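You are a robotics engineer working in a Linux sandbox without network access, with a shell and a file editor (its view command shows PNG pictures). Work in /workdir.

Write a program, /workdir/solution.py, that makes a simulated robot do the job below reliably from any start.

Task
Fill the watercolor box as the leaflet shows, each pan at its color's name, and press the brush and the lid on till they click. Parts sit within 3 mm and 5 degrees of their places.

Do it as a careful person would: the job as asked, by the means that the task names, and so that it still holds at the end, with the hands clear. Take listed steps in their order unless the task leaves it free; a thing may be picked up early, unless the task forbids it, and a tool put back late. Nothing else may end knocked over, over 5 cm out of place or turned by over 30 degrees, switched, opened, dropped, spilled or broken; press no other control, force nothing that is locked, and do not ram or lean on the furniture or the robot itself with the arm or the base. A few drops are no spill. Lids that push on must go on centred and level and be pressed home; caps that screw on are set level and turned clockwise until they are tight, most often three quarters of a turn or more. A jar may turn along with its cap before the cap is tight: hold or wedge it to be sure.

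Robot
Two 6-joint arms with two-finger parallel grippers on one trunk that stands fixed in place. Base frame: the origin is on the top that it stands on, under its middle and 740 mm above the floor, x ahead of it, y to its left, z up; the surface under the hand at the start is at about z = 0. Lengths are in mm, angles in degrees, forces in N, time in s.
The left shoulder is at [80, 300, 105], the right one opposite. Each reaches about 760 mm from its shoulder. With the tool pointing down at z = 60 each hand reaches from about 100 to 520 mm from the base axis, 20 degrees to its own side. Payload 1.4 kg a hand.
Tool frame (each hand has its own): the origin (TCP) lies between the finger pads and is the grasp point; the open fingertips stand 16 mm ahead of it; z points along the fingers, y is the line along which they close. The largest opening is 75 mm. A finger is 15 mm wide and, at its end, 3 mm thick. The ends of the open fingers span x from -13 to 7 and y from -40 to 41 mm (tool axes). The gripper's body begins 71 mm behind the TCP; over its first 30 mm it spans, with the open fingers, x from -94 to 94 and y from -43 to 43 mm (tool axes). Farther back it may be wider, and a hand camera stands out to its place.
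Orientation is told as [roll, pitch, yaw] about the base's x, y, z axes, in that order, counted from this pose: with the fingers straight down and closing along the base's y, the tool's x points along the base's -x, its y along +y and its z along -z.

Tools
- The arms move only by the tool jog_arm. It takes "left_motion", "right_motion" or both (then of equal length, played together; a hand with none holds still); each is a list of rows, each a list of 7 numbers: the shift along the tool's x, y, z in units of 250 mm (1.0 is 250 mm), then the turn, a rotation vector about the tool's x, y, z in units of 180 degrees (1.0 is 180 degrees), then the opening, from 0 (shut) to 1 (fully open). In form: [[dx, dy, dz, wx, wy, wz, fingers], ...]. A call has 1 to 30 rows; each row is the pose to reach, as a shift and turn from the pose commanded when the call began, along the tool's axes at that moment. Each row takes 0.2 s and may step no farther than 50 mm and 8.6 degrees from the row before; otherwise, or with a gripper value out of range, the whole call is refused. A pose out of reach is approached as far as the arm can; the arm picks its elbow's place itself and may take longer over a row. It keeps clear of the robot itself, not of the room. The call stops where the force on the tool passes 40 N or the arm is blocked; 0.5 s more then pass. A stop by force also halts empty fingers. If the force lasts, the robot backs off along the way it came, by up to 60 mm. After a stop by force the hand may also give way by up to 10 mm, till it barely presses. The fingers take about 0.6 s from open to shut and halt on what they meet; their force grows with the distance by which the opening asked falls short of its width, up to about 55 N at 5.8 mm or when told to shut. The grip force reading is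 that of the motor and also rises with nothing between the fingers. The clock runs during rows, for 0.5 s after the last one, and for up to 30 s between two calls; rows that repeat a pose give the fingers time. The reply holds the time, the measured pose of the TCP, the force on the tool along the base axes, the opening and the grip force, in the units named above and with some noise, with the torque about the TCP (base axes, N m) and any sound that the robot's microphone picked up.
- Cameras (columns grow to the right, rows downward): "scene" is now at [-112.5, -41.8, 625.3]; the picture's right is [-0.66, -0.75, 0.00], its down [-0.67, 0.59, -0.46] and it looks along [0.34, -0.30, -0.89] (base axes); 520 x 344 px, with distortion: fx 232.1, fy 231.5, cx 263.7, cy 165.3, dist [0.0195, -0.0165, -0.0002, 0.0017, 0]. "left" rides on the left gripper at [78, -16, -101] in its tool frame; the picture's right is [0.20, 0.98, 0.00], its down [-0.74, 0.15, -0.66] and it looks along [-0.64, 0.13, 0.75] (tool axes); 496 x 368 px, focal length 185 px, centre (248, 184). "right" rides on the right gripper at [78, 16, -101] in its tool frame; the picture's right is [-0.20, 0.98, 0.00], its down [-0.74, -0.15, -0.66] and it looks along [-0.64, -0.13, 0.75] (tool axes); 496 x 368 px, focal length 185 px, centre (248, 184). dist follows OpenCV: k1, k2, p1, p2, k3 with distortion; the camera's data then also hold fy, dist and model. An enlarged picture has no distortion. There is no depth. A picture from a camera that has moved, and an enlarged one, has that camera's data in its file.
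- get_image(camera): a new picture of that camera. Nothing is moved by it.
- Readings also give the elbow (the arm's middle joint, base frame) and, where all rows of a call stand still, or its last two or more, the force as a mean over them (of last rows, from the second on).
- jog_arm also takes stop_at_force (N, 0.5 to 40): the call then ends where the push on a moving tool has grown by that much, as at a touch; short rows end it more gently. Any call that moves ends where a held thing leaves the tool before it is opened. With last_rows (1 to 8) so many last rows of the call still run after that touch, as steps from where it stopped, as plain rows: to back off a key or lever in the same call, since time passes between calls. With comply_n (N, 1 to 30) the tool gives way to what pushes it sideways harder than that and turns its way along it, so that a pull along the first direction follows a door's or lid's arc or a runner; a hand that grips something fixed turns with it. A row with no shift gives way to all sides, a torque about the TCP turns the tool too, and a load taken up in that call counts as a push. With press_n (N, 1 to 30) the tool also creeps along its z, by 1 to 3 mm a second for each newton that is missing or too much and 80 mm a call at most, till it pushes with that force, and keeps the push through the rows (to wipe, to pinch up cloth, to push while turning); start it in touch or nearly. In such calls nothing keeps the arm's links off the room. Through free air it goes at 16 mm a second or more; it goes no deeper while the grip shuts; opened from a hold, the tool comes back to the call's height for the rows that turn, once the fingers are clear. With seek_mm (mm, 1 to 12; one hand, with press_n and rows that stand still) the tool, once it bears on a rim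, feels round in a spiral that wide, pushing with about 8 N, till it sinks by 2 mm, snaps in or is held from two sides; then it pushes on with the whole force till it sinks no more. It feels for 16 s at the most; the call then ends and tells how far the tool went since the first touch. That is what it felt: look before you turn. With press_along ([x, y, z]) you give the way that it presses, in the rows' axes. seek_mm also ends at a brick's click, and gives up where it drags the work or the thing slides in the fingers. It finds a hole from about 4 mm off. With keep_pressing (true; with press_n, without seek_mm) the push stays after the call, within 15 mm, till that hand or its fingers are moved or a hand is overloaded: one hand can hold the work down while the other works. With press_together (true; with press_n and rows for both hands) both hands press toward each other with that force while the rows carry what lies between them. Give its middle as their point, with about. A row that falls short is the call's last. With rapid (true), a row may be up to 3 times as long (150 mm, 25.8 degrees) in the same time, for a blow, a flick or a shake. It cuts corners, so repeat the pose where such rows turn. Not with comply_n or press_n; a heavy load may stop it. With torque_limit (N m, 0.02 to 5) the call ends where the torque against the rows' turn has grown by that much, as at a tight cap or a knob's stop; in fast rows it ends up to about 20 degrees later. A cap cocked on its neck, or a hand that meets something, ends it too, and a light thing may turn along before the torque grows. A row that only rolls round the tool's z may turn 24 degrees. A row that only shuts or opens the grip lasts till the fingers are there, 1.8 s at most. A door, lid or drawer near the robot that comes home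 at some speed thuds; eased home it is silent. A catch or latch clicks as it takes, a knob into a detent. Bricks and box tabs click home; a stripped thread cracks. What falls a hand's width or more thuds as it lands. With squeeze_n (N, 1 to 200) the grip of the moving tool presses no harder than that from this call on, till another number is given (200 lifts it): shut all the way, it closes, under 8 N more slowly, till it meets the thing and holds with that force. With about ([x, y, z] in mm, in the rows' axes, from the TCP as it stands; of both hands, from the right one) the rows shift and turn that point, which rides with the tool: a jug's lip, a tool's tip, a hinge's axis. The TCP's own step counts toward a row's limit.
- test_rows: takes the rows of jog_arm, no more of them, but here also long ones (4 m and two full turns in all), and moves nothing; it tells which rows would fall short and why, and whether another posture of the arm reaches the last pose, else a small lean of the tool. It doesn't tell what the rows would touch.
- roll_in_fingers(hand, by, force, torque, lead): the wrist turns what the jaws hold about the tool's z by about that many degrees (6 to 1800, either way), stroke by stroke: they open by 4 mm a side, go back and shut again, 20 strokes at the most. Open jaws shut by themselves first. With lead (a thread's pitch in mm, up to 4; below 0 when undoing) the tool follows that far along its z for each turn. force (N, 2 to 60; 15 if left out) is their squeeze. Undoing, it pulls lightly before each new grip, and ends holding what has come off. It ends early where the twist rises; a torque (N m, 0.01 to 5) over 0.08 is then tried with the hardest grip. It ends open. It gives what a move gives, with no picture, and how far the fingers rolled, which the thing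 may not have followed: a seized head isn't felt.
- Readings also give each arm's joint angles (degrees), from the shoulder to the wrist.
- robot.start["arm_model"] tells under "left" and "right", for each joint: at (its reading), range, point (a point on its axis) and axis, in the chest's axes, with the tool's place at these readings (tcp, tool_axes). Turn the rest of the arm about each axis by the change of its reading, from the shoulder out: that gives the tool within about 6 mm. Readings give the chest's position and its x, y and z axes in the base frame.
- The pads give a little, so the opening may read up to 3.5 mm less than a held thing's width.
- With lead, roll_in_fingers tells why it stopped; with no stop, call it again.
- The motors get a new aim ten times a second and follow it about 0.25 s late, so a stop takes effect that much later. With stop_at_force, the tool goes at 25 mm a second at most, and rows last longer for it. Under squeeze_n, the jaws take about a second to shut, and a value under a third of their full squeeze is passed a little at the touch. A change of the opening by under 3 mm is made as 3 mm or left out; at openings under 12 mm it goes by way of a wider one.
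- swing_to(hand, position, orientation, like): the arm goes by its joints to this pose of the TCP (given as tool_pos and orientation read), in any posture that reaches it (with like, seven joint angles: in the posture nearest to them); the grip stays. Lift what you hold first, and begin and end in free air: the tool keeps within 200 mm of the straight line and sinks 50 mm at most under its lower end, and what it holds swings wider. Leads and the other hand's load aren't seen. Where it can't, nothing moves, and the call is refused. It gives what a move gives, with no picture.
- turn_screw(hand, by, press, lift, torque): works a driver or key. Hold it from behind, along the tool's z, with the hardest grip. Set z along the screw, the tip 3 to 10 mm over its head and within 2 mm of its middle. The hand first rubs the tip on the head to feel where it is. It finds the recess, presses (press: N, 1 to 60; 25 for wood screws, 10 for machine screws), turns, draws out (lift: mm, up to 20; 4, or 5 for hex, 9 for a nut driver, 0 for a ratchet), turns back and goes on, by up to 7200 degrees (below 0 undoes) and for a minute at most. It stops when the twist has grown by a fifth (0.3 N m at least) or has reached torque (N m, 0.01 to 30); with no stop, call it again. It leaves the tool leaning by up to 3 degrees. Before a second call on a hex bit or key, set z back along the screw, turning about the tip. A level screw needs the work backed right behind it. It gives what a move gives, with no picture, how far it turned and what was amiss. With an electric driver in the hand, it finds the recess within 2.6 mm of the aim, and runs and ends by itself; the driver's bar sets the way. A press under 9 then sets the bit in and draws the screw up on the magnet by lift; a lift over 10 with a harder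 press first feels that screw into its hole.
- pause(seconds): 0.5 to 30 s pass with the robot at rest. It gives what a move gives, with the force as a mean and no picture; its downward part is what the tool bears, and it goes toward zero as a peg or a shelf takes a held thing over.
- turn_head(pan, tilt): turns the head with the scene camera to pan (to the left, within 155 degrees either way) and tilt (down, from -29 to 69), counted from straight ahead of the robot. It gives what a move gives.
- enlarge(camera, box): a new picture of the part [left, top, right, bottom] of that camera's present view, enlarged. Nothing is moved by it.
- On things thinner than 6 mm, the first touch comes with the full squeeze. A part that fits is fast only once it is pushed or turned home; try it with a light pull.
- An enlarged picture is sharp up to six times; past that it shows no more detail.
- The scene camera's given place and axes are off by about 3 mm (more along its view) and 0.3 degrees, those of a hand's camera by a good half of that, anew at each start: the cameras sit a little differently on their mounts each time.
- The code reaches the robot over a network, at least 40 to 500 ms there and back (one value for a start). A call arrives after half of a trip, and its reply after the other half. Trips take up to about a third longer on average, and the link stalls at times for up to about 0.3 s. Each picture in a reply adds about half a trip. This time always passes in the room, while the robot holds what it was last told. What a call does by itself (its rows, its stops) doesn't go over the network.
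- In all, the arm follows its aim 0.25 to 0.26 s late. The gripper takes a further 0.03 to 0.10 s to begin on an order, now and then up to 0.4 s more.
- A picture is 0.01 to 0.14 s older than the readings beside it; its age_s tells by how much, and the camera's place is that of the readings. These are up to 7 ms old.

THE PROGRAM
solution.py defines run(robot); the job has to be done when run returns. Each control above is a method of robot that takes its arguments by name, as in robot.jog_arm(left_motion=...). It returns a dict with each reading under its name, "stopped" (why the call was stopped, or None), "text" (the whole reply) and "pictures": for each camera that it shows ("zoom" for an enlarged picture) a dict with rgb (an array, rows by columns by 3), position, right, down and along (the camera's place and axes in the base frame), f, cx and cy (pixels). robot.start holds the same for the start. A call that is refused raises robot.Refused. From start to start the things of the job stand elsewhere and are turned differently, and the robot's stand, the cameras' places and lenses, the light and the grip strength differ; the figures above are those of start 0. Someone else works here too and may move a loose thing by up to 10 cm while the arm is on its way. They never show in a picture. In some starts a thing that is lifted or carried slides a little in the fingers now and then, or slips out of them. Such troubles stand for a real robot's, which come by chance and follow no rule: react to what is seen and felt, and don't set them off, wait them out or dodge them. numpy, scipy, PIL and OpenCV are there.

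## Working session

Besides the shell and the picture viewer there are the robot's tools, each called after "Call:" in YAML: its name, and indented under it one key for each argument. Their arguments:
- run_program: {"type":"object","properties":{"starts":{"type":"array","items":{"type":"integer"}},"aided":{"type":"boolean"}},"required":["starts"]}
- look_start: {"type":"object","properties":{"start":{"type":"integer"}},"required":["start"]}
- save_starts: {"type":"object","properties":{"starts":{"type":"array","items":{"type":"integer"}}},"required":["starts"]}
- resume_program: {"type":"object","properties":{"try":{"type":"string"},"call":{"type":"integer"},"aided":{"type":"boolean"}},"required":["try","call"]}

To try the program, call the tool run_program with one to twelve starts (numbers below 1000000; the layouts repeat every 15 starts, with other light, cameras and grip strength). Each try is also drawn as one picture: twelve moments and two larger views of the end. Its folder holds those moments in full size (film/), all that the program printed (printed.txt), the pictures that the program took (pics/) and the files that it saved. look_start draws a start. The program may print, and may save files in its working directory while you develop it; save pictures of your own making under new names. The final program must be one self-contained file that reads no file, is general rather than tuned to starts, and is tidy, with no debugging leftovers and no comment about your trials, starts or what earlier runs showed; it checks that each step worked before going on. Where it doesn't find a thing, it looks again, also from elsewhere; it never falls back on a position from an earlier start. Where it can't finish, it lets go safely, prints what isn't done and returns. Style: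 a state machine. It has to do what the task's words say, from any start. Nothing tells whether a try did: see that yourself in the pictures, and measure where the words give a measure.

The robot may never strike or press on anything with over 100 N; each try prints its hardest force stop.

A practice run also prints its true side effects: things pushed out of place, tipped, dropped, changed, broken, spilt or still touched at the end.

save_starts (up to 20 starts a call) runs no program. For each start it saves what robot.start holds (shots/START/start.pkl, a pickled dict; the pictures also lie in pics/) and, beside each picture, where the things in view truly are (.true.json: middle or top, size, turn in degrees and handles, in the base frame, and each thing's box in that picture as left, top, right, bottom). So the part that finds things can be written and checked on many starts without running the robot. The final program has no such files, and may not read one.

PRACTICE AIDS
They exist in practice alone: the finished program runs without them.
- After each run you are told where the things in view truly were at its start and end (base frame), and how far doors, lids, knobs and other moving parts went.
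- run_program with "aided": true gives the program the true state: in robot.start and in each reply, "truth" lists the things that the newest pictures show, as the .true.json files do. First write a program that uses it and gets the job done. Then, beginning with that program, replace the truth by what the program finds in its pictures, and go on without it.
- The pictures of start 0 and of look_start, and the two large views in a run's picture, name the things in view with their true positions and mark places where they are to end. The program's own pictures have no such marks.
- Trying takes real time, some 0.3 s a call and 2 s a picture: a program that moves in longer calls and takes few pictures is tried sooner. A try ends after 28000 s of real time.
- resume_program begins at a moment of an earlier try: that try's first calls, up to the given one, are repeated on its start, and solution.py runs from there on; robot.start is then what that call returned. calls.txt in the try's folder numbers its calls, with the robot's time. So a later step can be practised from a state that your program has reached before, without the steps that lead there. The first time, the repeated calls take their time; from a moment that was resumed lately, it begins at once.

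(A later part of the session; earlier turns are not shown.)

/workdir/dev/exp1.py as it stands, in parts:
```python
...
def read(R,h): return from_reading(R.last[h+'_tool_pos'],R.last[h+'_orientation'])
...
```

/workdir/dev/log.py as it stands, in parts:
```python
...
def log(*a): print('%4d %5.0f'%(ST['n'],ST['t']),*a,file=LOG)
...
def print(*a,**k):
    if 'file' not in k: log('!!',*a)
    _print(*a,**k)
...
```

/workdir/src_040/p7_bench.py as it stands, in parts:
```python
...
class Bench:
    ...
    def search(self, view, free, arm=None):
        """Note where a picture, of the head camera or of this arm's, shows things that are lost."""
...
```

```bash
cd /workdir; cat > dev/st1.py <<'EOF'
import glob,re,sys,numpy as np
np.set_printoptions(suppress=True,linewidth=200,precision=1)
def arr(s): return np.array([float(x) for x in s.replace(',',' ').split()])
rows=[]
for f in sorted(sum([glob.glob(f'/workdir/runs/{r}_*/log.txt') for r in sys.argv[1:]],[])):
    L=open(f).read().splitlines(); name=None; prev=None; pp=None
    for i,l in enumerate(L):
        m=re.match(r'\s*(\d+)\s+\d+ ([A-Z_]+) (\w*)',l)
        if m: state,name=m.group(2),m.group(3)
        m=re.search(r'offset \[(.*?)\] F \[(.*?)\] \[(.*?)\]',l)
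        if m and state=='INSERT':
            o,F,t=map(arr,m.groups())
            if 'load' in L[i-1] and 'INSERT' not in L[i-3] and prev is not None:
                nxt=L[i+1].split()[2] if i+1<len(L) else ''
                seat=next((x for x in L[i+1:i+6] if 'seated' in x),'')
                rows.append((f.split('/')[-2],l.split()[0],name,o,F,t,nxt,seat[19:60],re.findall(r'tilt \d+',seat),prev))
            prev=(o,t)
        if 'INSERT' in l: prev=None
import collections
for kind in('pan','vial','dish','cup'):
    R=[r for r in rows if (r[2]==kind or kind=='pan' and r[2] not in('vial','dish','cup')) and r[5][2]<6.5]
    ok=[r for r in R if r[5][2]<1 and (not r[8] or int(r[8][0][5:])<3)]
    print(kind,len(R),'seated',len(ok),'z of seated',np.percentile([r[3][2] for r in ok],[0,5,50,90,97,100]),'Fz',np.percentile([r[4][2] for r in ok],[0,5,50,95,100]))
    for r in R:
        if not any(r is k for k in ok) or r[3][2]>2: print('  ',r[0],r[1],r[2],r[3],'F',r[4],'true',r[5],r[6],r[7],r[8],'prev',r[9][0][:3],r[9][1])
EOF
python3 dev/st1.py 037 041 03[0-6] | cut -c1-250
```

```text
pan 188 seated 167 z of seated [-0.6 -0.4  0.2  0.9  1.2  2.8] Fz [-0.7  1.8  5.5 11.1 16.7]
   037_start32 259 blue [-0.3 -0.1  1.9  0.2  0.1  0.1] F [ 0.1 -1.1  3.4] true [-0.   1.3  1.8] RELEASE  1.00 [-0.1 -0.4 -0.4 -0.2  0.1  0.1] [ 0 ['tilt 0'] prev [-0.1 -0.2  7.9] [0.3 0.4 7.8]
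   037_start33 98 yellow [-0.6  0.3  1.6  0.   0.3 -0.2] F [-0.8  0.4  9.3] true [-0.4 -1.1  1.8] RELEASE  0.84 [-0.8  0.4 -2.  -0.7  0.2  0.2] [ 0 ['tilt 0'] prev [-0.3  0.2  7.3] [-0.3 -0.1  7.8]
   037_start35 139 yellow [-0.3 -0.1  1.6  0.   0.9 -0.2] F [ 0.7 -1.2  8.3] true [0.3 0.4 1.8] RELEASE  0.95 [-0.3 -0.9 -0.3  0.2 -0.4  0.2] [-0 ['tilt 0'] prev [-0.  -0.6  7.8] [ 0.9 -0.9  6.8]
   037_start35 257 brown [ 0.5 -4.3  5.2 -0.8 -0.  -0.5] F [-0.1 -0.2  5.3] true [ 0.8 -4.2  4.8] tray  [] prev [-0.8  0.   7.8] [0.4 0.2 7.8]
   037_start35 268 brown [ 0.7 -0.5  3.3  0.   0.2 -0.7] F [-2.6 -2.   7.7] true [ 1.3 -0.1  2.8] tray  [] prev [-2.   2.2 12.1] [-0.1  1.5  8.8]
   037_start35 281 brown [ 0.8  0.5  3.9 -0.2  0.3 -0.8] F [ 3.  -9.1 11.1] true [1.2 1.  3.8] tray  [] prev [-2.2 -3.4 11.4] [-1.3 -2.3  7.8]
   037_start35 290 brown [ 0.7 -0.6  1.8 -0.2  0.2 -0.8] F [-2.4 -2.4  5.5] true [0.8 0.1 1.8] RELEASE  1.00 [ 0.  -0.1 -0.9  0.4 -1.   0.3] [-0 ['tilt 0'] prev [-1.8  1.7 11.8] [-1.   0.9  7.8]
   037_start37 237 blue [ 0.2  0.4  1.9  0.2 -0.1 -0.3] F [1.1 1.5 8.2] true [ 0.1 -1.3  1.8] RELEASE  1.00 [ 0.3  0.2 -0.2 -0.4  0.2  0.2] [-0 ['tilt 0'] prev [-1.5  0.9  8.6] [-1.1  0.3  8.8]
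   037_start43 124 red [ 0.   0.4  2.7  0.  -0.7 -0. ] F [ 0.7 -2.  17.9] true [1.3 0.1 1.8] tray  [] prev [ 0.2 -0.6  8.3] [1.3 0.1 6.8]
   037_start43 135 red [-0.2  0.1  2.7  0.2 -0.  -0.5] F [-0.9 -2.5 21. ] true [1.3 0.1 1.8] tray  [] prev [-1.8  2.4 11.7] [0.7 2.2 9.8]
   037_start43 148 red [ 0.2 -1.2  3.7 -0.   0.1 -0.3] F [-0.6 -4.  20.4] true [ 0.2 -0.8  2.8] tray  [] prev [ 2.   2.3 12.3] [ 1.6  2.  10.8]
   037_start43 161 red [-0.3 -0.1  2.7 -0.1 -0.2 -0.6] F [-0.7 -1.8 17.9] true [0.3 0.2 1.8] tray  [] prev [-1.9  2.2 12. ] [-0.5  1.4  9.8]
   037_start43 170 red [-0.3  0.5  2.5 -0.3 -0.1 -0.6] F [-3.8 -3.  19. ] true [-0.6  0.4  1.8] !!  [] prev [-2.1 -1.8 11.5] [-0.8 -0.6  6.8]
   037_start43 303 blue [-0.3 -0.5  0.8  0.3 -0.4  0.2] F [ 0.9 -1.6  9.4] true [-0.   0.6  1.8] RELEASE  0.96 [-0.3 -0.4 -1.8 -0.2 -0.6  0.2] [-0 ['tilt 0'] prev [0.1 0.1 7.7] [0.1 1.6 7.8]
   041_start26 126 red [-0.4  1.   2.8  0.9  0.7  0.3] F [ 2.6 -5.7 15. ] true [0.1 0.1 0.8] RELEASE  0.97 [-0.5  0.4  0.   0.3  0.2 -0.3] [-0 ['tilt 0'] prev [-0.1 -0.2  7.6] [-0.  -0.9  4.8]
   041_start26 276 black [ 0.1  0.2  1.2  0.2 -0.1  0.1] F [ 0.   2.5 13.8] true [-0.1  1.   1.8] RELEASE  1.00 [ 0.1  0.3 -0.5 -0.1 -0.2 -0. ] [-0 ['tilt 0'] prev [-0.  -0.1  7.6] [-0.1 -0.   7.8]
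   041_start34 173 purple [ 1.   0.5  2.   0.  -0.1 -0.2] F [ 0.3 -0.3  0.7] true [-0.3  1.3  2.8] RELEASE  1.00 [-0.   0.4 -0.4  0.2 -0.4  0.3] [ 0 ['tilt 0'] prev [ 0.4 -1.1  8.7] [-0.4 -0.7  9.8]
   041_start34 250 blue [-0.3  0.5  2.4  0.3  0.2  0.5] F [3.8 2.6 6. ] true [0.3 0.3 1.8] RELEASE  1.00 [ 0.3  0.4 -0.8 -0.  -0.6  0. ] [ 1 ['tilt 0'] prev [ 0.2 -0.2  8.4] [ 1.2 -0.8  7.8]
   041_start42 162 yellow [-0.1  0.2  1.9  0.1  0.3  0. ] F [2.  1.9 9.7] true [-0.8  0.7  1.8] RELEASE  0.99 [-0.1 -0.3 -0.7 -0.3 -0.1  0.5] [-0 ['tilt 0'] prev [ 0.3 -0.3  7.4] [ 0.3 -0.3  6.8]
   041_start50 267 brown [ 1.  -6.7  5.2 -0.9 -0.   0.2] F [ 1.2 -1.1  7. ] true [ 1.9 -6.8  4.8] tray  [] prev [-0.6 -0.1  8.3] [0.4 0.2 8.8]
   041_start50 271 brown [-1.   3.9  9.3  6.   8.3  0.2] F [ 1.3 -3.8 -0.4] true [0.6 3.4 5.8] tray  [] prev [ 1.  -6.7  5.2] [ 1.9 -6.8  4.8]
   041_start50 280 brown [ 0.6 -0.5  2.9  0.5  0.1 -0.8] F [-1.4 -1.9  9.6] true [ 1.3 -0.1  2.8] RELEASE  1.00 [ 0.3 -0.4 -0.9  0.4 -0.7 -0. ] [ 0 ['tilt 0'] prev [-1.9  2.5 12. ] [-0.1  1.5  8.8]
vial 21 seated 16 z of seated [-1.8 -1.4 -0.2  0.6  1.   1.3] Fz [-0.8 -0.4  3.2  7.1  8.6]
   037_start33 291 vial [-1.7  0.3  3.1 -0.1 -0.6  0.4] F [-0.4  6.  17. ] true [0.  0.7 2.8] tray  [] prev [ 0.  -0.3  7.9] [2.  0.4 7.8]
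   037_start35 396 vial [-0.2  0.2  3.3  0.1 -0.4  0.1] F [0.  5.6 9.3] true [1.6 1.6 3.8] tray  [] prev [-0.3 -0.1  7.8] [1.6 1.6 7.8]
   037_start35 405 vial [-0.4  1.5  3.6  0.5 -0.3  0.4] F [ 3.9  1.6 12.2] true [2.  2.5 3.8] tray  [] prev [ 1.2 -1.7  9.3] [1.1 2.9 7.8]
   041_start48 338 vial [ 1.4  0.1  3.5  0.1 -0.3  0.5] F [-2.3  5.8 20.2] true [3.7 0.3 3.8] RELEASE  0.50 [ 0.4 -0.2  5.5 -0.1 -0.5 -0.1] [-5 ['tilt 66'] prev [-0.1  0.   8.1] [ 2.6 -0.5  8.8]
   041_start50 387 vial [ 0.2 -0.5  3.4 -0.3 -0.4  0.2] F [ 3.1 -5.1 11.9] true [ 1.3 -1.9  3.8] RELEASE  0.39 [-0.6 -0.6  1.  -0.6  3.4  0.1] [-1 ['tilt 63'] prev [0.5 1.4 9.1] [ 1.7 -1.   9.8]
dish 18 seated 17 z of seated [-0.9 -0.8  0.   0.3  0.5  0.6] Fz [ 0.9  1.5  4.7 10.8 14.3]
   041_start30 352 dish [ 0.2  2.1  2.6  8.6  0.2 -0.6] F [-4.4  1.6 17.2] true [ 0.   1.  -0.2] RELEASE  0.59 [ 0.   2.1  3.3  2.4  0.1 -0.4] [ 0 ['tilt 9'] prev [-0.5  0.   8.3] [-1.   2.   7.8]
cup 20 seated 14 z of seated [-1.8 -1.5 -0.2  0.2  0.5  0.6] Fz [ 1.   2.2  6.7  9.3 10.7]
   037_start37 382 cup [-7.5 -5.2  5.7 -1.6  1.9 -0.1] F [-6.  -2.1 25.6] true [-6.9 -5.6  3.8] tray  [] prev [ -5.9 -17.7   7.8] [ -6.7 -16.4   4.8]
   037_start37 386 cup [-1.   0.4  3.2 -2.5  6.7 -1.7] F [ 5.5  3.6 -0.4] true [1.5 1.5 1.8] tray  [] prev [-7.5 -5.2  5.7] [-6.9 -5.6  3.8]
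   041_start21 369 cup [-0.1  1.2  2.2 -0.3 -0.3  0.3] F [-1.2 -0.3  6.5] true [0.2 0.2 1.8] RELEASE  0.92 [-0.3  0.7 -0.3  0.1  0.2 -1. ] [ 0 ['tilt 0'] prev [-0.1 -0.7  9. ] [-0.4 -1.1  8.8]
   041_start31 559 cup [ 4.  -1.5  2.9  0.3 -0.7 -0.3] F [ 4.1 -0.8  6.5] true [ 0.2 -3.4  5.8] RELEASE  0.47 [ 1.3 -0.1  1.8 -3.3 -1.4  0. ] [-0 ['tilt 11'] prev [ 1.  -0.3 12. ] [-2.2 -2.  13.8]
   041_start34 409 cup [-0.1 -0.   2.1 -0.1 -0.4  0.2] F [3.3 4.7 6. ] true [ 0.3 -1.9  1.8] RELEASE  0.86 [ 0.3  0.1  1.1 -0.7 -0.9 -0.2] [ 0 ['tilt 0'] prev [ 0.2 -0.4  8. ] [ 0.3 -1.9  7.8]
   041_start50 599 cup [-0.4 -0.1  1.4  0.3 -0.1  0.2] F [ 2.  -1.7  7.2] true [-0.1  0.2  1.8] RELEASE  0.80 [ 0.1  0.3  0.2  0.5 -0.3  0.1] [-0 ['tilt 0'] prev [-0.3 -0.1  7. ] [-0.1  0.2  6.8]
```

```bash
cd /workdir; grep -h -A12 "GRASP vial" runs/037_*/log.txt runs/041_*/log.txt | grep -E "load|offset" | cut -c1-120 | awk 'NR%3==1 || NR%3==0' | head -60; sed -n 1,135p src/p4_outlines.py
```

```text
 290   304   load True 0.76/0.73/4 [ 2.3  0.3 -0.9 -0.3 -7.8  0. ] w 18.6
 294   308   offset [ 4.8  4.7 39.3  0.2 -0.9  0.2] F [2.0, 0.3, 1.3] [ 6.4  4.  40.8]
 298   310   load True 0.65/0.71/1 [ 2.5  0.3 -0.7 -0.2 -8.3  0. ] w 18.6
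 300   312   offset [-0.3 -1.   7.6 -0.2 -0.2  0.2] F [-1.8, -1.0, -0.7] [ 1.2 -1.9  8.8]
 280   452   load True 0.81/0.64/1 [-0.9  0.   2.2 -0.2 -0.  -0. ] w 18.5
 284   457   offset [ 1.3 -0.5 39.9 -0.8  0.1  0.4] F [2.3, -0.6, 1.2] [ 1.3 -1.1 40.8]
 288   462   load True 0.97/0.65/1 [-1.1 -0.   2.3 -0.3  0.1 -0. ] w 18.5
 290   464   offset [ 0.6 -0.4  7.2 -0.1 -0.  -0.3] F [-1.7, -0.8, -0.1] [ 1.3 -1.1  7.8]
 321   328   load True 0.97/0.69/1 [-0.4  0.   0.6 -0.   0.3  0. ] w 18.7
 325   334   offset [-3.  -4.8 33.6  0.3  1.3 -0. ] F [1.2, 0.1, 1.2] [-2.3 -4.8 32.8]
 329   336   load True 0.96/0.67/1 [-0.7  0.1  0.7 -0.1  0.5  0. ] w 18.7
 331   337   offset [ 1.   0.   7.5 -0.  -0.4 -0.2] F [-0.8, -1.0, 0.3] [1.1 0.6 7.8]
 274   389   load True 0.72/0.71/4 [ 3.3 -0.3 -1.4  0.  -7.  -0. ] w 18.7
 278   396   offset [-2.6  1.2 39.8  0.4  0.4 -0.3] F [2.6, 2.4, 1.0] [ 0.1  1.6 39.8]
 282   400   load True 0.67/0.72/1 [ 3.4 -0.4 -1.1 -0.1 -7.4 -0. ] w 18.7
 284   402   offset [ 0.6  0.3  7.3 -0.3 -0.1 -0.2] F [2.1, 0.2, 0.7] [2.  0.4 6.8]
 381   531   load True 0.78/0.63/4 [ 6.5  0.3 -0.6 -0.1 -8.  -0. ] w 18.5
 385   538   offset [-1.5 -2.4 41.3 -0.1 -0.3 -1. ] F [-3.4, 3.2, -1.0] [ 0.8 -0.3 42.8]
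 389   541   load True 0.74/0.57/1 [ 6.4  0.3 -0.5 -0.  -7.7  0. ] w 18.5
 391   544   offset [-0.3 -0.8  7.1  0.1  0.1 -0.1] F [1.9, -1.8, 0.5] [2.5 1.2 7.8]
 294   323   load True 0.91/0.62/1 [ 0.7 -0.  -0.2  0.2 -0.1  0. ] w 18.5
 298   327   offset [-0.3 -0.4 41.1  0.2 -0.  -0.2] F [0.1, -0.6, -1.7] [-0.2 -0.5 40.8]
 302   329   load True 0.97/0.63/1 [ 0.4  0.   0.1  0.2  0.2 -0. ] w 18.5
 304   331   offset [ 0.5 -0.4  7.4 -0.  -0.   0.3] F [-0.8, -0.6, 0.0] [ 1.1 -0.7  7.8]
 281   343   load True 0.96/0.68/4 [ 0.3 -0.1  2.2 -0.1  0.3 -0. ] w 18.6
 285   348   offset [ 0.4  0.2 40.5  0.2  0.2 -0.1] F [2.9, -0.6, -0.5] [ 0.4  0.9 40.8]
 289   352   load True 0.97/0.72/1 [ 0.3 -0.1  2.2 -0.1  0.4 -0. ] w 18.6
 291   353   offset [-0.7 -0.5  7.3 -0.4 -0.1  0.2] F [2.2, 0.5, 0.3] [-0.6 -0.1  7.8]
 369   403   load True 0.85/1.00/1 [-3.2  0.1  0.1 -0.1  2.   0. ] w 18.6
 373   408   offset [13.1 -2.9 36.1 -0.2  0.9 -0.4] F [1.9, 0.3, -0.5] [13.8 -3.1 33.8]
 377   411   load True 0.77/1.00/1 [-3.9 -0.1  0.3 -0.2  3.5 -0. ] w 18.6
 379   412   offset [-0.4 -0.6  7.9  0.4  0.1  0.1] F [0.4, -0.2, 0.2] [-0.  -0.9  5.8]
 301   330   load True 0.86/0.67/1 [ 0.4  0.1 -0.7  0.2  0.1  0. ] w 18.4
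 305   336   offset [ 2.1  0.1 41.3 -0.3 -0.3  0.2] F [-5.6, -2.4, -1.9] [ 2.  -0.3 40.8]
 309   338   load True 0.99/0.64/1 [ 0.3  0.1 -0.7  0.2  0.2  0. ] w 18.4
 311   340   offset [-0.9  0.3  6.1 -0.1  0.  -0.1] F [3.2, 1.5, 0.6] [ 0.1 -0.9  5.8]
 287   394   load True 0.94/0.76/1 [ 0.4 -0.   0.4  0.2  0.2 -0. ] w 18.6
 292   403   offset [ 1.6  0.  41.7  0.6 -0.1  0.2] F [-3.0, 0.0, -1.1] [ 0.7  1.3 40.8]
 296   406   load True 0.96/0.74/1 [ 0.3  0.   0.4  0.3  0.4 -0. ] w 18.6
 298   408   offset [-0.2  0.6  7.7  0.1 -0.2  0.1] F [2.6, -1.4, 0.7] [-0.3  1.4  6.8]
 307   388   load True 0.95/0.68/1 [ 1.3 -0.  -0.5 -0.   0.6 -0. ] w 18.4
 311   392   offset [10.2  5.  36.9 -0.1 -0.7  0.3] F [-3.9, 2.2, -1.3] [10.   5.  35.8]
 315   395   load True 0.95/0.71/1 [ 1.3 -0.1 -0.4 -0.1  0.6 -0. ] w 18.4
 317   397   offset [ 0.6  1.2  7.   0.2  0.2 -0.3] F [-3.2, 0.6, 0.8] [0.  1.  5.8]
 488   631   load True 0.85/0.75/1 [-0.9  0.1  0.1  0.3  0.4  0.1] w 18.5
 492   635   offset [-5.8 -6.5 38.6 -0.  -0.4  0.1] F [3.3, -0.9, 0.8] [-5.7 -6.8 38.8]
 496   638   load True 0.91/0.76/1 [-0.8  0.1  0.3  0.4  0.3  0.1] w 18.5
 498   639   offset [-0.8 -0.4  5.5 -0.   0.5 -0.3] F [9.7, -4.0, 1.1] [-1.2 -0.4  4.8]
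 334   381   load True 0.91/0.77/1 [-0.5 -0.1  0.1  0.  -0.3 -0. ] w 18.6
 338   384   offset [ 5.  -2.4 43.7  0.4 -0.6 -0.6] F [-4.0, -2.1, -1.1] [ 4.4 -2.9 44.8]
 342   387   load True 0.92/0.75/1 [-0.8 -0.1  0.3 -0.   0.1 -0. ] w 18.6
 344   388   offset [-1.7  0.7  6.4 -0.   0.2 -0.1] F [-0.8, 0.2, 0.1] [-1.5 -0.5  6.8]
 404   468   load True 0.96/0.74/1 [ 0.6 -0.  -0.5 -0.  -0.2 -0. ] w 18.6
 408   473   offset [ 2.8  1.6 37.9  0.1  0.2 -0.1] F [3.1, 0.6, 1.1] [ 2.9  2.2 37.8]
 412   475   load True 0.97/0.77/1 [ 0.5  0.  -0.3  0.  -0.1 -0. ] w 18.6
 415   477   load True 0.68/0.76/4 [ 1.3 -0.1 -0.4 -0.  -1.5 -0. ] w 18.6
 359   397   load True 0.93/0.73/1 [-1.  -0.1  1.8  0.2  0.2 -0. ] w 18.7
 363   402   offset [ 1.   0.4 38.4 -0.7  0.3  0. ] F [3.4, 0.0, 0.4] [ 0.2  0.8 38.8]
 367   404   load True 0.97/0.77/1 [-1.2 -0.1  1.8  0.2  0.4 -0. ] w 18.7
 369   406   offset [-0.7 -0.2  8.2 -0.   0.2  0.1] F [-0.5, -0.6, 0.8] [-1.7 -0.3  8.8]
# ---------------------------------------------------------------------------------------------
# Outlines: points on the edges of a thing, and how to fit them to a picture
# ---------------------------------------------------------------------------------------------

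# The columns of an outline. Seen along ALONG, the brighter side of an edge is its left one. An
# edge shows from where FACING points and BEHIND does not; either may be nil. With a RADIUS, the
# point lies on the axis of a round part whose contour runs that far to its left.
POINT, ALONG, FACING, BEHIND, RADIUS = slice(0, 3), slice(3, 6), slice(6, 9), slice(9, 12), 12


def line(start, end, step, facing=(0, 0, 0), behind=(0, 0, 0), radius=(0, 0)):
    start, end = np.array(start, float), np.array(end, float)
    length = np.linalg.norm(end - start)
    count = max(1, round(length / step))
    shares = (np.arange(count)[:, None] + 0.5) / count
    return np.hstack([start + (end - start) * shares,
                      np.tile(np.r_[(end - start) / length, facing, behind], (count, 1)),
                      radius[0] + (radius[1] - radius[0]) * shares])


def loop(size, at, step, bright="inside", shows="all"):
    """A level rectangle, or a circle if size is a number; shows: "all", "near" or "far"."""
    if np.ndim(size):
        corners = np.array([(1, 1), (-1, 1), (-1, -1), (1, -1)]) * size / 2
    else:
        angles = np.linspace(0, 2 * np.pi, round(np.pi * size / step), endpoint=False)
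        corners = np.c_[np.cos(angles), np.sin(angles)] * size / 2 / np.cos(angles[1] / 2)
    corners = np.c_[corners, np.zeros(len(corners))] + at
    sides = []
    for start, end in zip(corners, np.roll(corners, -1, 0)):
        outward = np.cross(end - start, (0, 0, 1)) / np.linalg.norm(end - start)
        ends = (start, end) if bright == "inside" else (end, start)
        sides.append(line(*ends, step, outward * {"all": 0, "near": 1, "far": -1}[shows]))
    return np.vstack(sides)


def contour(start, end, radius, step, bright="inside"):
    """The two sides of a round part, with its radii at both ends."""
    radius = np.array(radius) * (-1 if bright == "inside" else 1)
    return np.vstack([line(start, end, step, radius=radius),
                      line(end, start, step, radius=radius[::-1])])


def silhouette(corners, step):
    """The edges that part a dark convex body from what is behind it."""
    hull, edges = ConvexHull(corners), []
    for face, plane, neighbours in zip(hull.simplices, hull.equations, hull.neighbors):
        for i, neighbour in enumerate(neighbours):
            inside, start, end = hull.points[np.roll(face, -i)]
            normal, beyond = plane[:3], hull.equations[neighbour, :3]
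            if np.cross(end - start, inside - start) @ normal > 0:
                start, end = end, start
            if normal @ beyond < 0.99:
                edges.append(line(start, end, step, normal, beyond))
    return np.vstack(edges)


def moved(outline, pose):
    outline = outline.copy()
    outline[:, :RADIUS] = (outline[:, :RADIUS].reshape(-1, 4, 3) @ pose[:3, :3].T).reshape(-1, 12)
    outline[:, POINT] += pose[:3, 3]
    return outline


def tray_outline(parts=()):
    """The tray with its labels and pockets, and with the pans that are in it."""
    edges = [loop((262, 142), (0, 0, 7.3), 4.5, "outside", "far"),
             loop((262, 142), (0, 0, 2.3), 4.5, "outside", "near")]
    for side in (1, -1):
        edges.append(loop((145.3, 12.35), (-44.05, side * 58.18, DECK), 3.6))
        edges += [loop((22.8, 2.53), (x, BAR_ROWS[side], DECK), 4.6, "outside")
                  for x in PAN_COLUMNS]
    for part in parts or job_parts():
        at = part.seat[:2, 3]
        if part.kind in POCKETS and not part.done:
            edges += [loop(POCKETS[part.kind], (*at, DECK), 4.5, "outside"),
                      loop(POCKETS[part.kind], (*at, FLOOR), 6, shows="far")]
        elif part.kind == "pan":
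            edges += [loop((24.3, 36.3), (*at, FLOOR + 14), 7, shows="far"),
                      loop((20.8, 32.8), (*at, FLOOR + 14), 7, "outside")]
    return np.vstack(edges)


def finger_outline(width):
    """The fingertips in the tool's frame, as the hand's camera sees them."""
    edges = []
    for side in (1, -1):
        corners = np.array([(-19.1, 0, -0.7), (-5, 0, 15.3), (5.7, 0, 15.3), (5.7, 2.6, 15.3),
                            (6, 5.5, -1.7)])[::side]
        corners[:, 1] = side * (corners[:, 1] + width / 2)
        edges += [line(start, end, 1.3) for start, end in zip(corners, corners[1:])]
    return np.vstack(edges)


def pan_outline(step):
    return np.vstack([loop((24.15, 36.15), (0, 0, 14), step, shows="far"),
                      loop((21, 33), (0, 0, 14.2), step, "outside"),
                      loop((24.15, 36.15), (0, 0, 12.85), step, shows="near"),
                      loop((24, 36), (0, 0, 6.2), step, "outside", "near")])


def brush_outline():
    """The red handle and the brown bristles, which point along x."""
    edges = [contour((0, 0, start), (0, 0, end), radii, 3.5) for start, end, *radii in (
        (-74, -66, 3.25, 4.15), (-66, -56, 4.15, 4.6), (-56, 36, 4.6, 4.55), (58, 65, 3.8, 3.6))]
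    edges += [contour((0, 0, 66), (0, 0, 73), (3.25, 1.7), 1.2),
              loop(9.4, (0, 0, 36.4), 0.6, "outside", "near"),
              loop(7.8, (0, 0, 57.1), 0.6, shows="near")]
    angles = np.radians(np.arange(0, 360, 8))
    butt = silhouette([(radius * np.cos(angle), radius * np.sin(angle), z)
                       for z, radius in ((-75, 3.2), (-66, 4.2)) for angle in angles], 9)
    butt[:, ALONG] *= -1
    return moved(np.vstack(edges + [butt[butt[:, 2] < -74.9]]), turn(Y, 90))


def handle_outline(step):
    profile = ((35.9, LID_TOP - 0.8), (34.3, 56.5), (32.2, 60))
    return silhouette([(end * x, side * 6.8, z) for x, z in profile
                       for end in (1, -1) for side in (1, -1)], step)


OUTLINES = {
    "tray": tray_outline(),
    "pan": pan_outline(1.5),
    "vial": np.vstack([loop(17, (0, 0, 30), 1.3), loop(17, (0, 0, 22), 1.3, shows="near"),
                       loop(20, (0, 0, 1.5), 1.5, shows="near"),
                       contour((0, 0, 2), (0, 0, 19), (10, 10), 1.5),
                       contour((0, 0, 23), (0, 0, 29), (8.5, 8.5), 1.5)]),
    "cup": np.vstack([loop(38, (0, 0, 28), 2), loop(32.9, (0, 0, 28), 2),
                      loop(38, (0, 0, 1.2), 2, shows="near"),
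                      contour((0, 0, 3), (0, 0, 26), (19, 19), 2)]),
    "dish": np.vstack([loop((44, 44), (0, 0, 18), 2), loop(35.9, (0, 0, 18), 2.5),
                       loop((44, 44), (0, 0, 2.1), 2, shows="near")]),
    "brush": brush_outline(),
    "lid": handle_outline(2),
```

```bash
cd /workdir; sed -n 135,258p src/p4_outlines.py; for r in 041_start48 041_start50 037_start33; do grep -B3 -A8 "GRASP vial" runs/$r/log.txt | cut -c1-170 | head -12; done
```

```text
    "lid": handle_outline(2),
    "leaflet": moved(loop((LEAFLET_WIDTH, LEAFLET_HEIGHT), (0, LEAFLET_HEIGHT / 2, 0), 6),
                     LEAFLET_SHEET),
}
LAYERS = {"tray": "white", "pan": "white", "vial": "colour", "cup": "colour", "dish": "colour",
          "brush": "red", "lid": "white"}


def edge_points(outline, eye):
    """Where an outline's points lie as seen from the eye, and which of them face it."""
    rays = outline[:, POINT] - eye[..., None, :]
    rays = rays / np.linalg.norm(rays, axis=-1, keepdims=True)
    points = outline[:, POINT] + np.zeros_like(rays)
    if outline[:, RADIUS].any():
        left = np.cross(outline[:, ALONG], rays)
        left /= np.linalg.norm(left, axis=-1, keepdims=True) + 1e-9
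        points = points + left * outline[:, RADIUS, None]
    facing, behind = (-(rays * outline[:, side]).sum(-1) for side in (FACING, BEHIND))
    shown = np.where(outline[:, BEHIND].any(1), (facing > 0) & (behind <= 0), facing > 0.12)
    return points, shown | ~outline[:, FACING].any(1)


def hidden(eye, points, balls, blocks):
    """Which points lie behind one of the balls (middles, radii) or blocks."""
    rays = points - eye
    covered = np.zeros(len(points), bool)
    if balls is not None:
        middles, radii = balls[0] - eye, balls[1]
        lengths = np.linalg.norm(rays, axis=1, keepdims=True)
        depths = rays / lengths @ middles.T
        covered = (((middles ** 2).sum(1) - depths ** 2 < radii ** 2)
                   & (depths > 0) & (depths < lengths + radii)).any(1)
    for pose, half, _ in blocks:
        start, steps = carry(inverse(pose), eye), rays @ pose[:3, :3] + 1e-9
        walls = np.stack([(-half - 1 - start) / steps, (half + 1 - start) / steps])
        enter, leave = walls.min(0).max(1), walls.max(0).min(1)
        covered |= (enter < leave) & (enter < 1) & (leave > 0)
    return covered


def edge_offsets(view, layer, pixels, across, reach):
    """How far across (in pixels) the nearest rise of the layer lies, and how strong it is."""
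    blur = max(0.7, round(reach / 3) / 2)
    spacing = max(0.5, blur / 1.5)
    steps = np.arange(-np.ceil(reach / spacing) - 2, np.ceil(reach / spacing) + 3) * spacing
    along = np.c_[-across[:, 1], across[:, 0]]
    lines = pixels[:, None] + across[:, None] * steps[:, None]
    profile = sum(sample(view.layer(layer, blur), lines + along[:, None] * aside)
                  for aside in (-1.2, 0, 1.2)) / 3
    rises = rise(layer, profile[:, 2:] - profile[:, :-2])
    before, here, after = rises[:, :-2], rises[:, 1:-1], rises[:, 2:]
    peaks = np.where((here > before) & (here >= after) & (here > 0.1), here, 0)
    best = np.arange(len(pixels)), (peaks * np.exp(-(steps[2:-2] / reach) ** 2)).argmax(1)
    bend = np.minimum(before[best] - 2 * here[best] + after[best], -1e-6)
    offsets = steps[2:-2][best[1]] + spacing * (before[best] - after[best]) / bend / 2
    return np.where(peaks[best] > 0, offsets, 0), np.minimum(peaks[best], 1)


@dataclass
class Fit:
    pose: np.ndarray
    share: float  # of the edges in sight, how many were found in their place
    sight: float  # of the edges that face the camera, how many were in sight
    spread: np.ndarray  # the pose's standard deviations


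def best_of(fits):
    return max(fits, key=lambda fit: fit.share)


def fit_outline(view, outline, guess, spread, reach, cover=(None, ()), layer="white"):
    """The pose near the guess at which the outline lies on the picture's edges.

    spread is the doubt in the guess, in the thing's own axes; reach is how far off, in mm, its
    edges may show; cover holds the balls and blocks that may stand in the way.
    """
    # Besides the pose, it is unknown how much thicker than it is a blurred red thing shows.
    pose, prior = guess, np.diag(np.r_[spread, 0.25 if layer == "red" else 0.01] ** -2)
    eye = view.camera[:3, 3]
    for i, span in enumerate(np.geomspace(max(reach, 0.7), 0.7, 3 + int(reach ** 0.6))):
        points, shown = edge_points(outline, carry(inverse(pose), eye))
        if i % 3 == 0:
            free = ~hidden(eye, carry(pose, points), *cover)
        local = inverse(view.camera) @ pose
        seen = carry(local, points)
        use = shown & free & view.holds(view.pixels(seen), 3) & (seen[:, 2] > 30)
        if not use.any():
            return Fit(guess, 0.0, 0.0, np.array(spread, float))
        seen, pixels = seen[use], view.pixels(seen[use])
        along = view.pixels(seen + outline[use, ALONG] @ local[:3, :3].T * 0.1) - pixels
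        across = np.c_[along[:, 1], -along[:, 0]] / np.hypot(*along.T)[:, None]
        scales = view.focal / seen[:, 2]
        window = max(span * np.median(scales), 1.5)
        offsets, strengths = edge_offsets(view, layer, pixels, across, window)
        offsets, windows = offsets / scales, window / scales
        slopes = np.c_[across, -(across * seen[:, :2]).sum(1) / seen[:, 2]] @ local[:3, :3]
        slopes = np.c_[slopes, np.radians(np.cross(points[use], slopes)), np.ones(len(slopes))]
        motion, so_far = np.zeros(7), np.r_[motion_of(inverse(guess) @ pose), 0]
        for tightness in (1, 0.6, 0.4, 0.3, 0.3):
            misses = (offsets - slopes @ motion) / (tightness * windows)
            weights = strengths / (1 + misses ** 2) ** 2 / (0.4 * windows) ** 2
            knowledge = slopes.T @ (slopes * weights[:, None]) + prior
            motion = np.linalg.solve(knowledge, slopes.T @ (weights * offsets) - prior @ so_far)
        pose = pose @ nudge(motion[:6])
    found = (abs(offsets - slopes @ motion) < np.maximum(0.7 / scales, 0.35)) & (strengths > 0.15)
    spread = np.sqrt(np.diag(inverse(knowledge)))[:6]
    return Fit(pose, found.mean(), len(found) / shown.sum(), spread)


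def outline_contrast(view, outline, poses, blur, layer="white"):
    """For each of these poses of a thing, how well its edges show in the picture."""
    contrasts, image = [], view.layer(layer, blur)
    for part in np.array_split(poses, 1 + len(poses) * len(outline) // 100000):
        local = inverse(view.camera) @ part
        eyes = -(local[:, None, :3, 3] @ local[:, :3, :3])[:, 0]
        points, shown = edge_points(outline, eyes)
        pixels = view.pixels(carry(local, points))
        along = view.pixels(carry(local, points + outline[:, ALONG])) - pixels
        across = along[..., ::-1] * (1, -1) / (np.linalg.norm(along, axis=-1)[..., None] + 1e-9)
        rises = rise(layer, sample(image, pixels + 1.2 * blur * across)
                     - sample(image, pixels - 1.2 * blur * across))
        rises = np.tanh(rises) * shown * view.holds(pixels)
        contrasts.append(rises.sum(1) / shown.sum(1))
    return np.concatenate(contrasts)
 319   307 REACH vial right
 320   312   go right True [ 75.  -1. 118.  61.   0.  60.]
 321   312   see True 0.84/1.00/2 (89,-49,0.0|-0) (90,-48,-0.7|-0) true [92.0, -52.0, 15.0] yaw -75.0 tilt 0 z [0.0, 30.0]
 321   312 GRASP vial right
 326   316   load True 0.73/0.79/4 [ 4.9 -0.2 -1.6  0.  -6.9 -0. ] w 18.5
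 327   318 CARRY vial right
 329   323   go right True [ 18. -14. 130.  63.   8. -94.]
 330   323   tray 0.83/0.48/1 [ 0.9 -0.8  1.  -0.3  0.4  0.1]
 331   323   load True 0.68/0.56/1 [ 5.1 -0.4 -1.6 -0.1 -7.3 -0. ] w 18.5
 331   323   offset [-3.5 -1.  40.6  0.3  0.1 -0.4] F [2.8, 2.1, 1.2] [-0.5 -1.1 41.8]
 332   325 INSERT vial right
 334   326   tray 0.83/0.39/1 [ 1.1 -0.8  0.4 -0.8 -0.2  0. ]
 362   448 REACH vial left
 364   458   go left True [ 17.  29.  81.  66.   0. -89.]
 365   458   see True 0.96/1.00/2 (470,373,0.0|-0) (470,375,0.1|-0) true [468.0, 375.0, 15.0] yaw 102.0 tilt 0 z [0.0, 30.0]
 365   458 GRASP vial left
 369   463   load True 0.69/0.67/4 [ 4.   0.4 -0.3 -0.1 -7.6  0. ] w 18.7
 370   465 CARRY vial left
 372   470   go left True [-68.  24.  89.  71.   3. -16.]
 373   470   tray 0.85/0.89/1 [ 0.1  0.1  0.2  0.2 -0.2  0. ]
 374   470   load True 0.75/0.71/1 [ 4.2  0.4 -0.3 -0.  -7.8  0. ] w 18.7
 374   470   offset [-0.2 -0.7 36.4 -0.1  0.6 -0. ] F [1.0, -1.6, 1.7] [ 1.  -2.9 36.8]
 375   472 INSERT vial left
 377   473   tray 0.87/0.85/1 [-0.4 -0.3  0.1  0.2 -0.3  0.2]
 269   379 REACH vial right
 270   384   go right True [ 76.   1. 116.  61.   1.  61.]
 271   384   see True 0.81/1.00/2 (91,-49,0.0|-0) (93,-50,-0.9|-0) true [92.0, -52.0, 15.0] yaw -75.0 tilt 0 z [0.0, 30.0]
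 271   384 GRASP vial right
 274   389   load True 0.72/0.71/4 [ 3.3 -0.3 -1.4  0.  -7.  -0. ] w 18.7
 275   391 CARRY vial right
 276   396   go right True [ 18. -10. 127.  63.   8. -79.]
 277   396   tray 0.67/0.73/1 [-0.2 -0.2  0.7 -0.   0.3 -0. ]
 278   396   load True 0.68/0.71/1 [ 3.8 -0.4 -1.6 -0.2 -7.5 -0. ] w 18.7
 278   396   offset [-2.6  1.2 39.8  0.4  0.4 -0.3] F [2.6, 2.4, 1.0] [ 0.1  1.6 39.8]
 279   398 INSERT vial right
 281   400   tray 0.75/0.59/1 [ 0.6 -0.3  0.4 -0.4  0.2  0. ]
```

```bash
cd /workdir; cat src/p4b_finding.py; cat src/p2_pictures.py
```

```text
# ---------------------------------------------------------------------------------------------
# Finding things on the table
# ---------------------------------------------------------------------------------------------

def features(view, table):
    """Maps from 0 to 1 of what a picture shows; table is the colour of the bare top."""
    white, shades = view.layer("white", 0.6), view.layer("colour", 0.6) / np.sqrt(table + 5)
    least, most = shades.min(2), shades.max(2)
    square = np.ones((5, 5), np.uint8)
    edges = cv2.morphologyEx(white, cv2.MORPH_GRADIENT, square[2:, 2:])
    maps = {
        "line": cv2.morphologyEx(white, cv2.MORPH_TOPHAT, square),
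        "edge": edges / 0.8,
        "light": (least - 1.03) / 0.12,
        "dark": (0.93 - most) / 0.12,
        "red": (shades[..., 0] - shades[..., 1] - 0.04) / 0.12,
        "vivid": (most - least - 0.15) / 0.1,
        "bare": np.min([(0.1 - most + least) / 0.04, (0.25 - abs(least - 0.97)) / 0.08,
                        (0.8 - edges) / 0.4], 0),
    }
    return {name: np.clip(image, 0, 1, out=image) for name, image in maps.items()}


def ring(size, step):
    return loop(size, (0, 0, 0), step)[:, :2]


def patch(size, at, step):
    return grid(*[np.arange(step - s, s, 2 * step) / 2 for s in size]) + at


@dataclass
class Pattern:
    """How a kind of thing looks from above."""
    kind: str
    step: float
    yaws: range
    count: int  # how many of the likeliest places to look into
    share: float  # of its edges, how many have to show there
    marks: list  # features, each with the height and the points at which it shows


PATTERNS = [
    Pattern("tray", 5, range(0, 360, 5), 3, 0.6, [
        ("dark", DECK, patch((250, 20), (0, 0), 5)),
        ("dark", DECK, np.vstack([patch((90, 10), (80, y), 5) for y in (58, -58)])),
        ("not dark", DECK, patch((140, 10), (-44, 58), 5)),
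        ("not dark", DECK, patch((140, 10), (-44, -58), 5)), ("bare", 7, ring((295, 175), 5))]),
    Pattern("pan", 1.5, range(0, 180, 10), 16, 0.48, [
        ("line", 14, side) for side in np.split(ring((22.5, 34.5), 1.15), [20, 50, 70])] + [
        ("not line", 14, patch((12, 24), (0, 0), 1.5))]),
    Pattern("pan", 2.5, range(0, 180, 12), 12, 0.45, [
        ("vivid", 14, patch((17.5, 30), (0, 0), 2.5)), ("not vivid", 14, ring((30, 42), 2.5))]),
    Pattern("vial", 2, range(1), 6, 0.55, [
        ("dark", 30, ring(11, 2)), ("red", 18, ring(18, 2)), ("bare", 15, ring(56, 2))]),
    Pattern("dish", 2, range(0, 90, 10), 4, 0.7, [
        ("light", 18, side) for side in np.split(ring((40, 40), 2), 4)] + [
        ("bare", 9, ring((70, 70), 3))]),
    Pattern("brush", 2.5, range(0, 180, 4), 4, 0.55, [
        ("red", BRUSH_AXIS, patch((50, 5), (x, 0), 2.5)) for x in (-27, 27)] + [
        ("not red", BRUSH_AXIS, patch((100, 5), (0, y), 2.5)) for y in (12, -12)]),
    Pattern("cup", 1.5, range(1), 14, 0.4, [
        ("edge", 28, arc) for arc in np.array_split(ring(35, 1.5), 4)] + [
        ("bare", 14, ring(76, 3))]),
    Pattern("lid", 3, range(0, 180, 6), 5, 0.65, [
        ("dark", 50, patch((30, 9), (x, 0), 3)) for x in (-17, 17)] + [
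        ("bare", 50, side) for side in np.split(ring((104, 60), 4), [26, 41, 67])]),
]


def likely_poses(view, maps, free, pattern, area):
    """The level poses in an area (two corners) at which the picture looks most like a pattern."""
    plans = []
    xs, ys = (np.arange(low, high, pattern.step) for low, high in np.transpose(area))
    for name, z, _ in pattern.marks:
        pixels = view.show(np.stack(np.meshgrid(xs, ys, z, indexing="ij"), -1)[:, :, 0])
        values, negated = sample(maps[name.split()[-1]], pixels), name.startswith("not")
        unseen = np.float32(0.6 if negated or name == "bare" else 0.1)
        plans.append(np.where(sample(free, pixels) * view.holds(pixels),
                              1 - values if negated else values, unseen))
    best, yaws = np.zeros((2, len(xs), len(ys)), np.float32)
    for yaw in pattern.yaws:
        scores = 1.0
        for plan, (_, _, points) in zip(plans, pattern.marks):
            cells = np.round(points @ turn(Z, yaw)[:2, :2].T / pattern.step).astype(int)
            half = abs(cells).max(0)
            kernel = np.zeros(2 * half + 1, np.float32)
            np.add.at(kernel, tuple((cells + half).T), 1 / len(cells))
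            scores = scores * cv2.filter2D(plan, -1, kernel)
        yaws[scores > best] = yaw
        best = np.maximum(best, scores)
    poses, near = [], int(22 / pattern.step)
    while len(poses) < pattern.count and best.max() > 0.1:
        i, j = np.unravel_index(best.argmax(), best.shape)
        poses.append(flat(xs[i], ys[j], yaws[i, j]))
        best[max(i - near, 0):i + near, max(j - near, 0):j + near] = 0
    if pattern.kind == "brush":  # only its red part was looked for, which lies off its middle
        return [pose @ flat(x, 0, yaw, BRUSH_AXIS) for pose in poses
                for x, yaw in ((19, 0), (-19, 180))]
    return poses


def settle(view, kind, pose, reach, twist, spread, cover, outline=None):
    """Fit a thing that lies within reach (mm) and twist (degrees) of the pose."""
    outline, layer = OUTLINES[kind] if outline is None else outline, LAYERS[kind]
    scale = view.focal / np.linalg.norm((view.camera - pose)[:3, 3])
    step = max(reach / 9, 1.0, 1.3 / scale)
    turns = int(np.radians(twist) * abs(outline[:, :2]).max() / step / 1.5 + 0.7)
    shifts = np.linspace(-reach, reach, 2 * int(reach / step) + 1)
    yaws = np.linspace(-twist, twist, 2 * turns + 1) * (turns > 0)
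    poses = pose @ flat(*grid(shifts, shifts, yaws).T)
    contrasts = outline_contrast(view, outline[::1 + len(outline) // 120], poses,
                                 float(np.clip(round(step * scale / 1.5), 1, 4)), layer)
    fits = []
    for _ in range(1 + int(reach / 10)):
        best = poses[contrasts.argmax()]
        contrasts[np.hypot(*(poses - best)[:, :2, 3].T) < 2.5 * step] = -1
        fits.append(fit_outline(view, outline, best, spread, 1.5 * step, cover, layer))
    fit = best_of(fits)
    if kind == "brush":  # the wrong way round, it has no brown bristles beyond a bare ferrule
        points = carry(fit.pose, grid((47, 63), (0,), (3,)))
        ferrule, bristles = sample(view.layer("red"), view.show(points))
        fit.share *= 1.0 if bristles > ferrule + 0.5 else 0.7
    return fit


def hunt(view, outline, guess, spread, cover):
    """Fit the tray where it may lie some centimetres and degrees off the guess."""
    chance, best = np.random.default_rng(0), Fit(guess, 0.0, 0.0, None)
    for scale, blur in ((1, 4), (1, 3), (0.5, 3), (0.3, 2)):
        motions = chance.normal(size=(750, 6)) * scale * spread
        poses = best.pose @ np.array([nudge(motion) for motion in motions])
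        contrasts = outline_contrast(view, outline[::1 + len(outline) // 120], poses, blur)
        fits = [fit_outline(view, outline, pose, 1.5 * spread, 8, cover)
                for pose in poses[np.argsort(-contrasts)[:3]]]
        best = best_of([best] + [fit for fit in fits if all(
            abs(motion_of(inverse(guess) @ fit.pose) / spread)[2:5] < 4)])
        if best.share > 0.7:
            break
    return best


# The red, green and blue light that each paint gives back, counted in that of the bare top.
PAINTS = {
    "yellow": (3.41, 2.47, 0.09), "orange": (3.25, 0.87, 0.11), "red": (2.53, 0.07, 0.10),
    "pink": (3.15, 0.38, 1.14), "purple": (0.72, 0.20, 1.53), "blue": (0.11, 0.44, 2.13),
    "teal": (0.07, 1.52, 1.50), "green": (0.16, 1.41, 0.26), "brown": (0.73, 0.32, 0.17),
    "black": (0.11, 0.10, 0.11),
}


def paint_of(view, pose, table):
    """The name of the paint in the pan at this pose, or None if it is like none of them."""
    pixels = view.show(carry(pose, grid(np.linspace(-7, 7, 5), np.linspace(-12, 12, 7), (14,))))
    gains, glares = grid(np.linspace(0.75, 1.27, 5), (0, 0.04, 0.1, 0.17, 0.25, 0.35)).T[..., None]
    lights = np.array(list(PAINTS.values()))[:, None] * gains + glares
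    misses = np.minimum(table * lights ** (1 / 2.2), 254) - np.median(sample(view.rgb, pixels), 0)
    misses = np.linalg.norm(misses, axis=-1).min(1) / table.mean()
    return list(PAINTS)[misses.argmin()] if misses.min() < 0.25 else None


def find_leaflet(view, free, cover):
    """The fit of the leaflet's sheet: bright paper with darker things around it."""
    paper = features(view, ground_colour(view, (300, 0), 240, free))["light"]
    face, inner, outer = (
        carry(LEAFLET_SHEET @ shift(0, LEAFLET_HEIGHT / 2), np.pad(points, ((0, 0), (0, 1))))
        for points in (patch((400, 280), (0, 0), 45), ring((385, 265), 30), ring((455, 335), 30)))

    def score(poses):
        total = 0
        for points, weight, level in ((face, 1, 0.5), (inner, 1.5, 0.5), (outer, -1, 0.25)):
            pixels = view.show(carry(poses, points))
            seen = sample(free, pixels) * view.holds(pixels)
            total = total + weight * (seen * (sample(paper, pixels) - level)).mean(1)
        return total

    def fit(pose):
        return fit_outline(view, OUTLINES["leaflet"], pose, (20, 20, 3, 2, 2, 5), 22, cover)

    def merit(found):
        return found.share ** 2 * found.sight + score(found.pose[None])[0] / 3

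    poses = flat(*grid(np.arange(200, 901, 25), np.arange(-700, 701, 25), np.arange(0, 360, 8)).T)
    poses = poses[(poses[:, :3, 1] * poses[:, :3, 3]).sum(1) > -60]  # those that face the robot
    scores = np.concatenate([score(part) for part in np.array_split(poses, 30)])
    best = max(map(fit, poses[np.argsort(-scores)[:30]]), key=merit)
    for motion in np.random.default_rng(0).normal(size=(60, 6)) * (15, 15, 8, 4, 3, 3):
        if best.share < 0.9:  # it may stand askew
            best = max(best, fit(best.pose @ nudge(motion)), key=merit)
    return best
# ---------------------------------------------------------------------------------------------
# Pictures
# ---------------------------------------------------------------------------------------------

class View:
    """A picture without distortion, with its lens and the pose that was read for its camera."""

    def __init__(self, rgb, lens, camera):
        self.rgb = rgb
        self.focal, self.middle = lens[0], np.array(lens[1:], float)
        self.camera = camera
        self.size = np.array(rgb.shape[1::-1])
        self.layers = {}

    @classmethod
    def of(cls, picture):
        axes = np.array([picture["right"], picture["down"], picture["along"]], float).T
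        camera = shift(*picture["position"])
        camera[:3, :3] = Rotation.from_matrix(axes).as_matrix()
        rgb, lens = np.ascontiguousarray(picture["rgb"]), [picture[k] for k in ("f", "cx", "cy")]
        if picture.get("dist") is not None:
            ideal = np.array([[lens[0], 0, lens[1] - 0.5], [0, lens[0], lens[2] - 0.5], [0, 0, 1]])
            real = ideal.copy()
            real[1, 1] = picture.get("fy", lens[0])
            rgb = cv2.undistort(rgb, real, np.array(picture["dist"], float), None, ideal)
        return cls(rgb, lens, camera)

    @classmethod
    def joined(cls, views):
        """One picture from overlapping enlargements of the same view."""
        focal = views[0].focal
        low = np.min([-v.middle * focal / v.focal for v in views], 0)
        high = np.max([(v.size - v.middle) * focal / v.focal for v in views], 0)
        size = tuple(int(n) for n in high - low)
        total, weights = np.zeros(size[::-1] + (3,), np.float32), np.zeros(size[::-1], np.float32)
        for view in views:
            scale = focal / view.focal
            offset = (0.5 - view.middle) * scale - low - 0.5
            warp = np.array([[scale, 0, offset[0]], [0, scale, offset[1]]])
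            ramps = [np.minimum(np.arange(n), np.arange(n)[::-1]) + 0.01 for n in view.size]
            weight = cv2.warpAffine(np.outer(ramps[1], ramps[0]).astype(np.float32), warp, size)
            total += weight[..., None] * cv2.warpAffine(
                view.rgb, warp, size, flags=cv2.INTER_CUBIC, borderMode=cv2.BORDER_REPLICATE)
            weights += weight
        rgb = total / np.maximum(weights, 1e-9)[..., None]
        return cls(np.clip(rgb + 0.5, 0, 255).astype(np.uint8), (focal, *-low), views[0].camera)

    def pixels(self, points):
        """Where points, given in the camera's frame, show."""
        return self.middle + self.focal * points[..., :2] / np.maximum(points[..., 2:], 1.0)

    def show(self, points):
        """Where points, given in the base frame, show."""
        return self.pixels(carry(inverse(self.camera), points))

    def holds(self, pixels, border=0.0):
        return ((pixels >= border) & (pixels <= self.size - border)).all(-1)

    def on_level(self, pixels, z):
        """The points at height z that show at these pixels."""
        rays = (np.asarray(pixels, float) - self.middle) / self.focal
        rays = np.concatenate([rays, np.ones(rays.shape[:-1] + (1,))], -1) @ self.camera[:3, :3].T
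        eye = self.camera[:3, 3]
        return eye + rays * (z - eye[2]) / np.minimum(rays[..., 2:], -1e-3)

    def layer(self, kind, blur=0.8):
        """The picture with even noise: all of its "colour", or one channel for "white" or "red"."""
        if (kind, blur) not in self.layers:
            roots = np.sqrt(self.rgb.astype(np.float32) + 5)
            red, green, blue = cv2.split(roots)
            image = {"colour": roots, "red": red - green,
                     "white": np.minimum(np.minimum(red, green), blue)}[kind]
            self.layers[kind, blur] = cv2.GaussianBlur(image, (0, 0), blur)
        return self.layers[kind, blur]


def rise(layer, difference):
    """How much an edge stands out; in colour it may rise or fall."""
    return np.sqrt((difference ** 2).mean(-1)) if layer == "colour" else difference


def sample(image, pixels):
    """The image's values at an array of pixels of any shape."""
    where = (np.clip(pixels, -1e4, 1e4).reshape(-1, 2) - 0.5).astype(np.float32)
    count = len(where)
    where = np.pad(where, ((0, -count % 512 or 512), (0, 0))).reshape(-1, 512, 2)
    values = cv2.remap(image, where, None, cv2.INTER_LINEAR, borderMode=cv2.BORDER_REPLICATE)
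    return values.reshape((-1,) + image.shape[2:])[:count].reshape(
        pixels.shape[:-1] + image.shape[2:])


def past_robot(view, arms, margin=12.0):
    """A mask of where the robot itself does not show in a picture."""
    mask = np.ones(view.rgb.shape[:2], np.uint8)
    groups = [arm.balls() for arm in arms] + [(POLE_BALLS[:, :3], POLE_BALLS[:, 3])]
    rays = np.random.default_rng(0).normal(size=(60, 3))
    rays /= np.linalg.norm(rays, axis=1, keepdims=True)
    for middles, radii in groups:
        for middle, radius in zip(carry(inverse(view.camera), middles), radii):
            skin = middle + rays * (radius + margin)
            skin = skin[skin[:, 2] > 30]
            if len(skin) > 2:
                cv2.fillConvexPoly(mask, cv2.convexHull(view.pixels(skin).astype(np.int32)), 0)
    return mask


def ground_colour(view, middle, radius, free=None):
    """The colour of the bare top around a point, though dark things may cover much of it."""
    steps = np.linspace(-radius, radius, 25)
    pixels = view.show(grid(middle[0] + steps, middle[1] + steps, (0,)))
    pixels = pixels[view.holds(pixels) & (free is None or sample(free, pixels) > 0)]
    colours = sample(view.rgb, np.vstack([pixels, view.size / 2])).astype(np.float32)
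    colours = colours[np.argsort(colours.sum(1))]
    return np.median(colours[len(colours) * 9 // 20:len(colours) * 3 // 4 + 1], 0)
```

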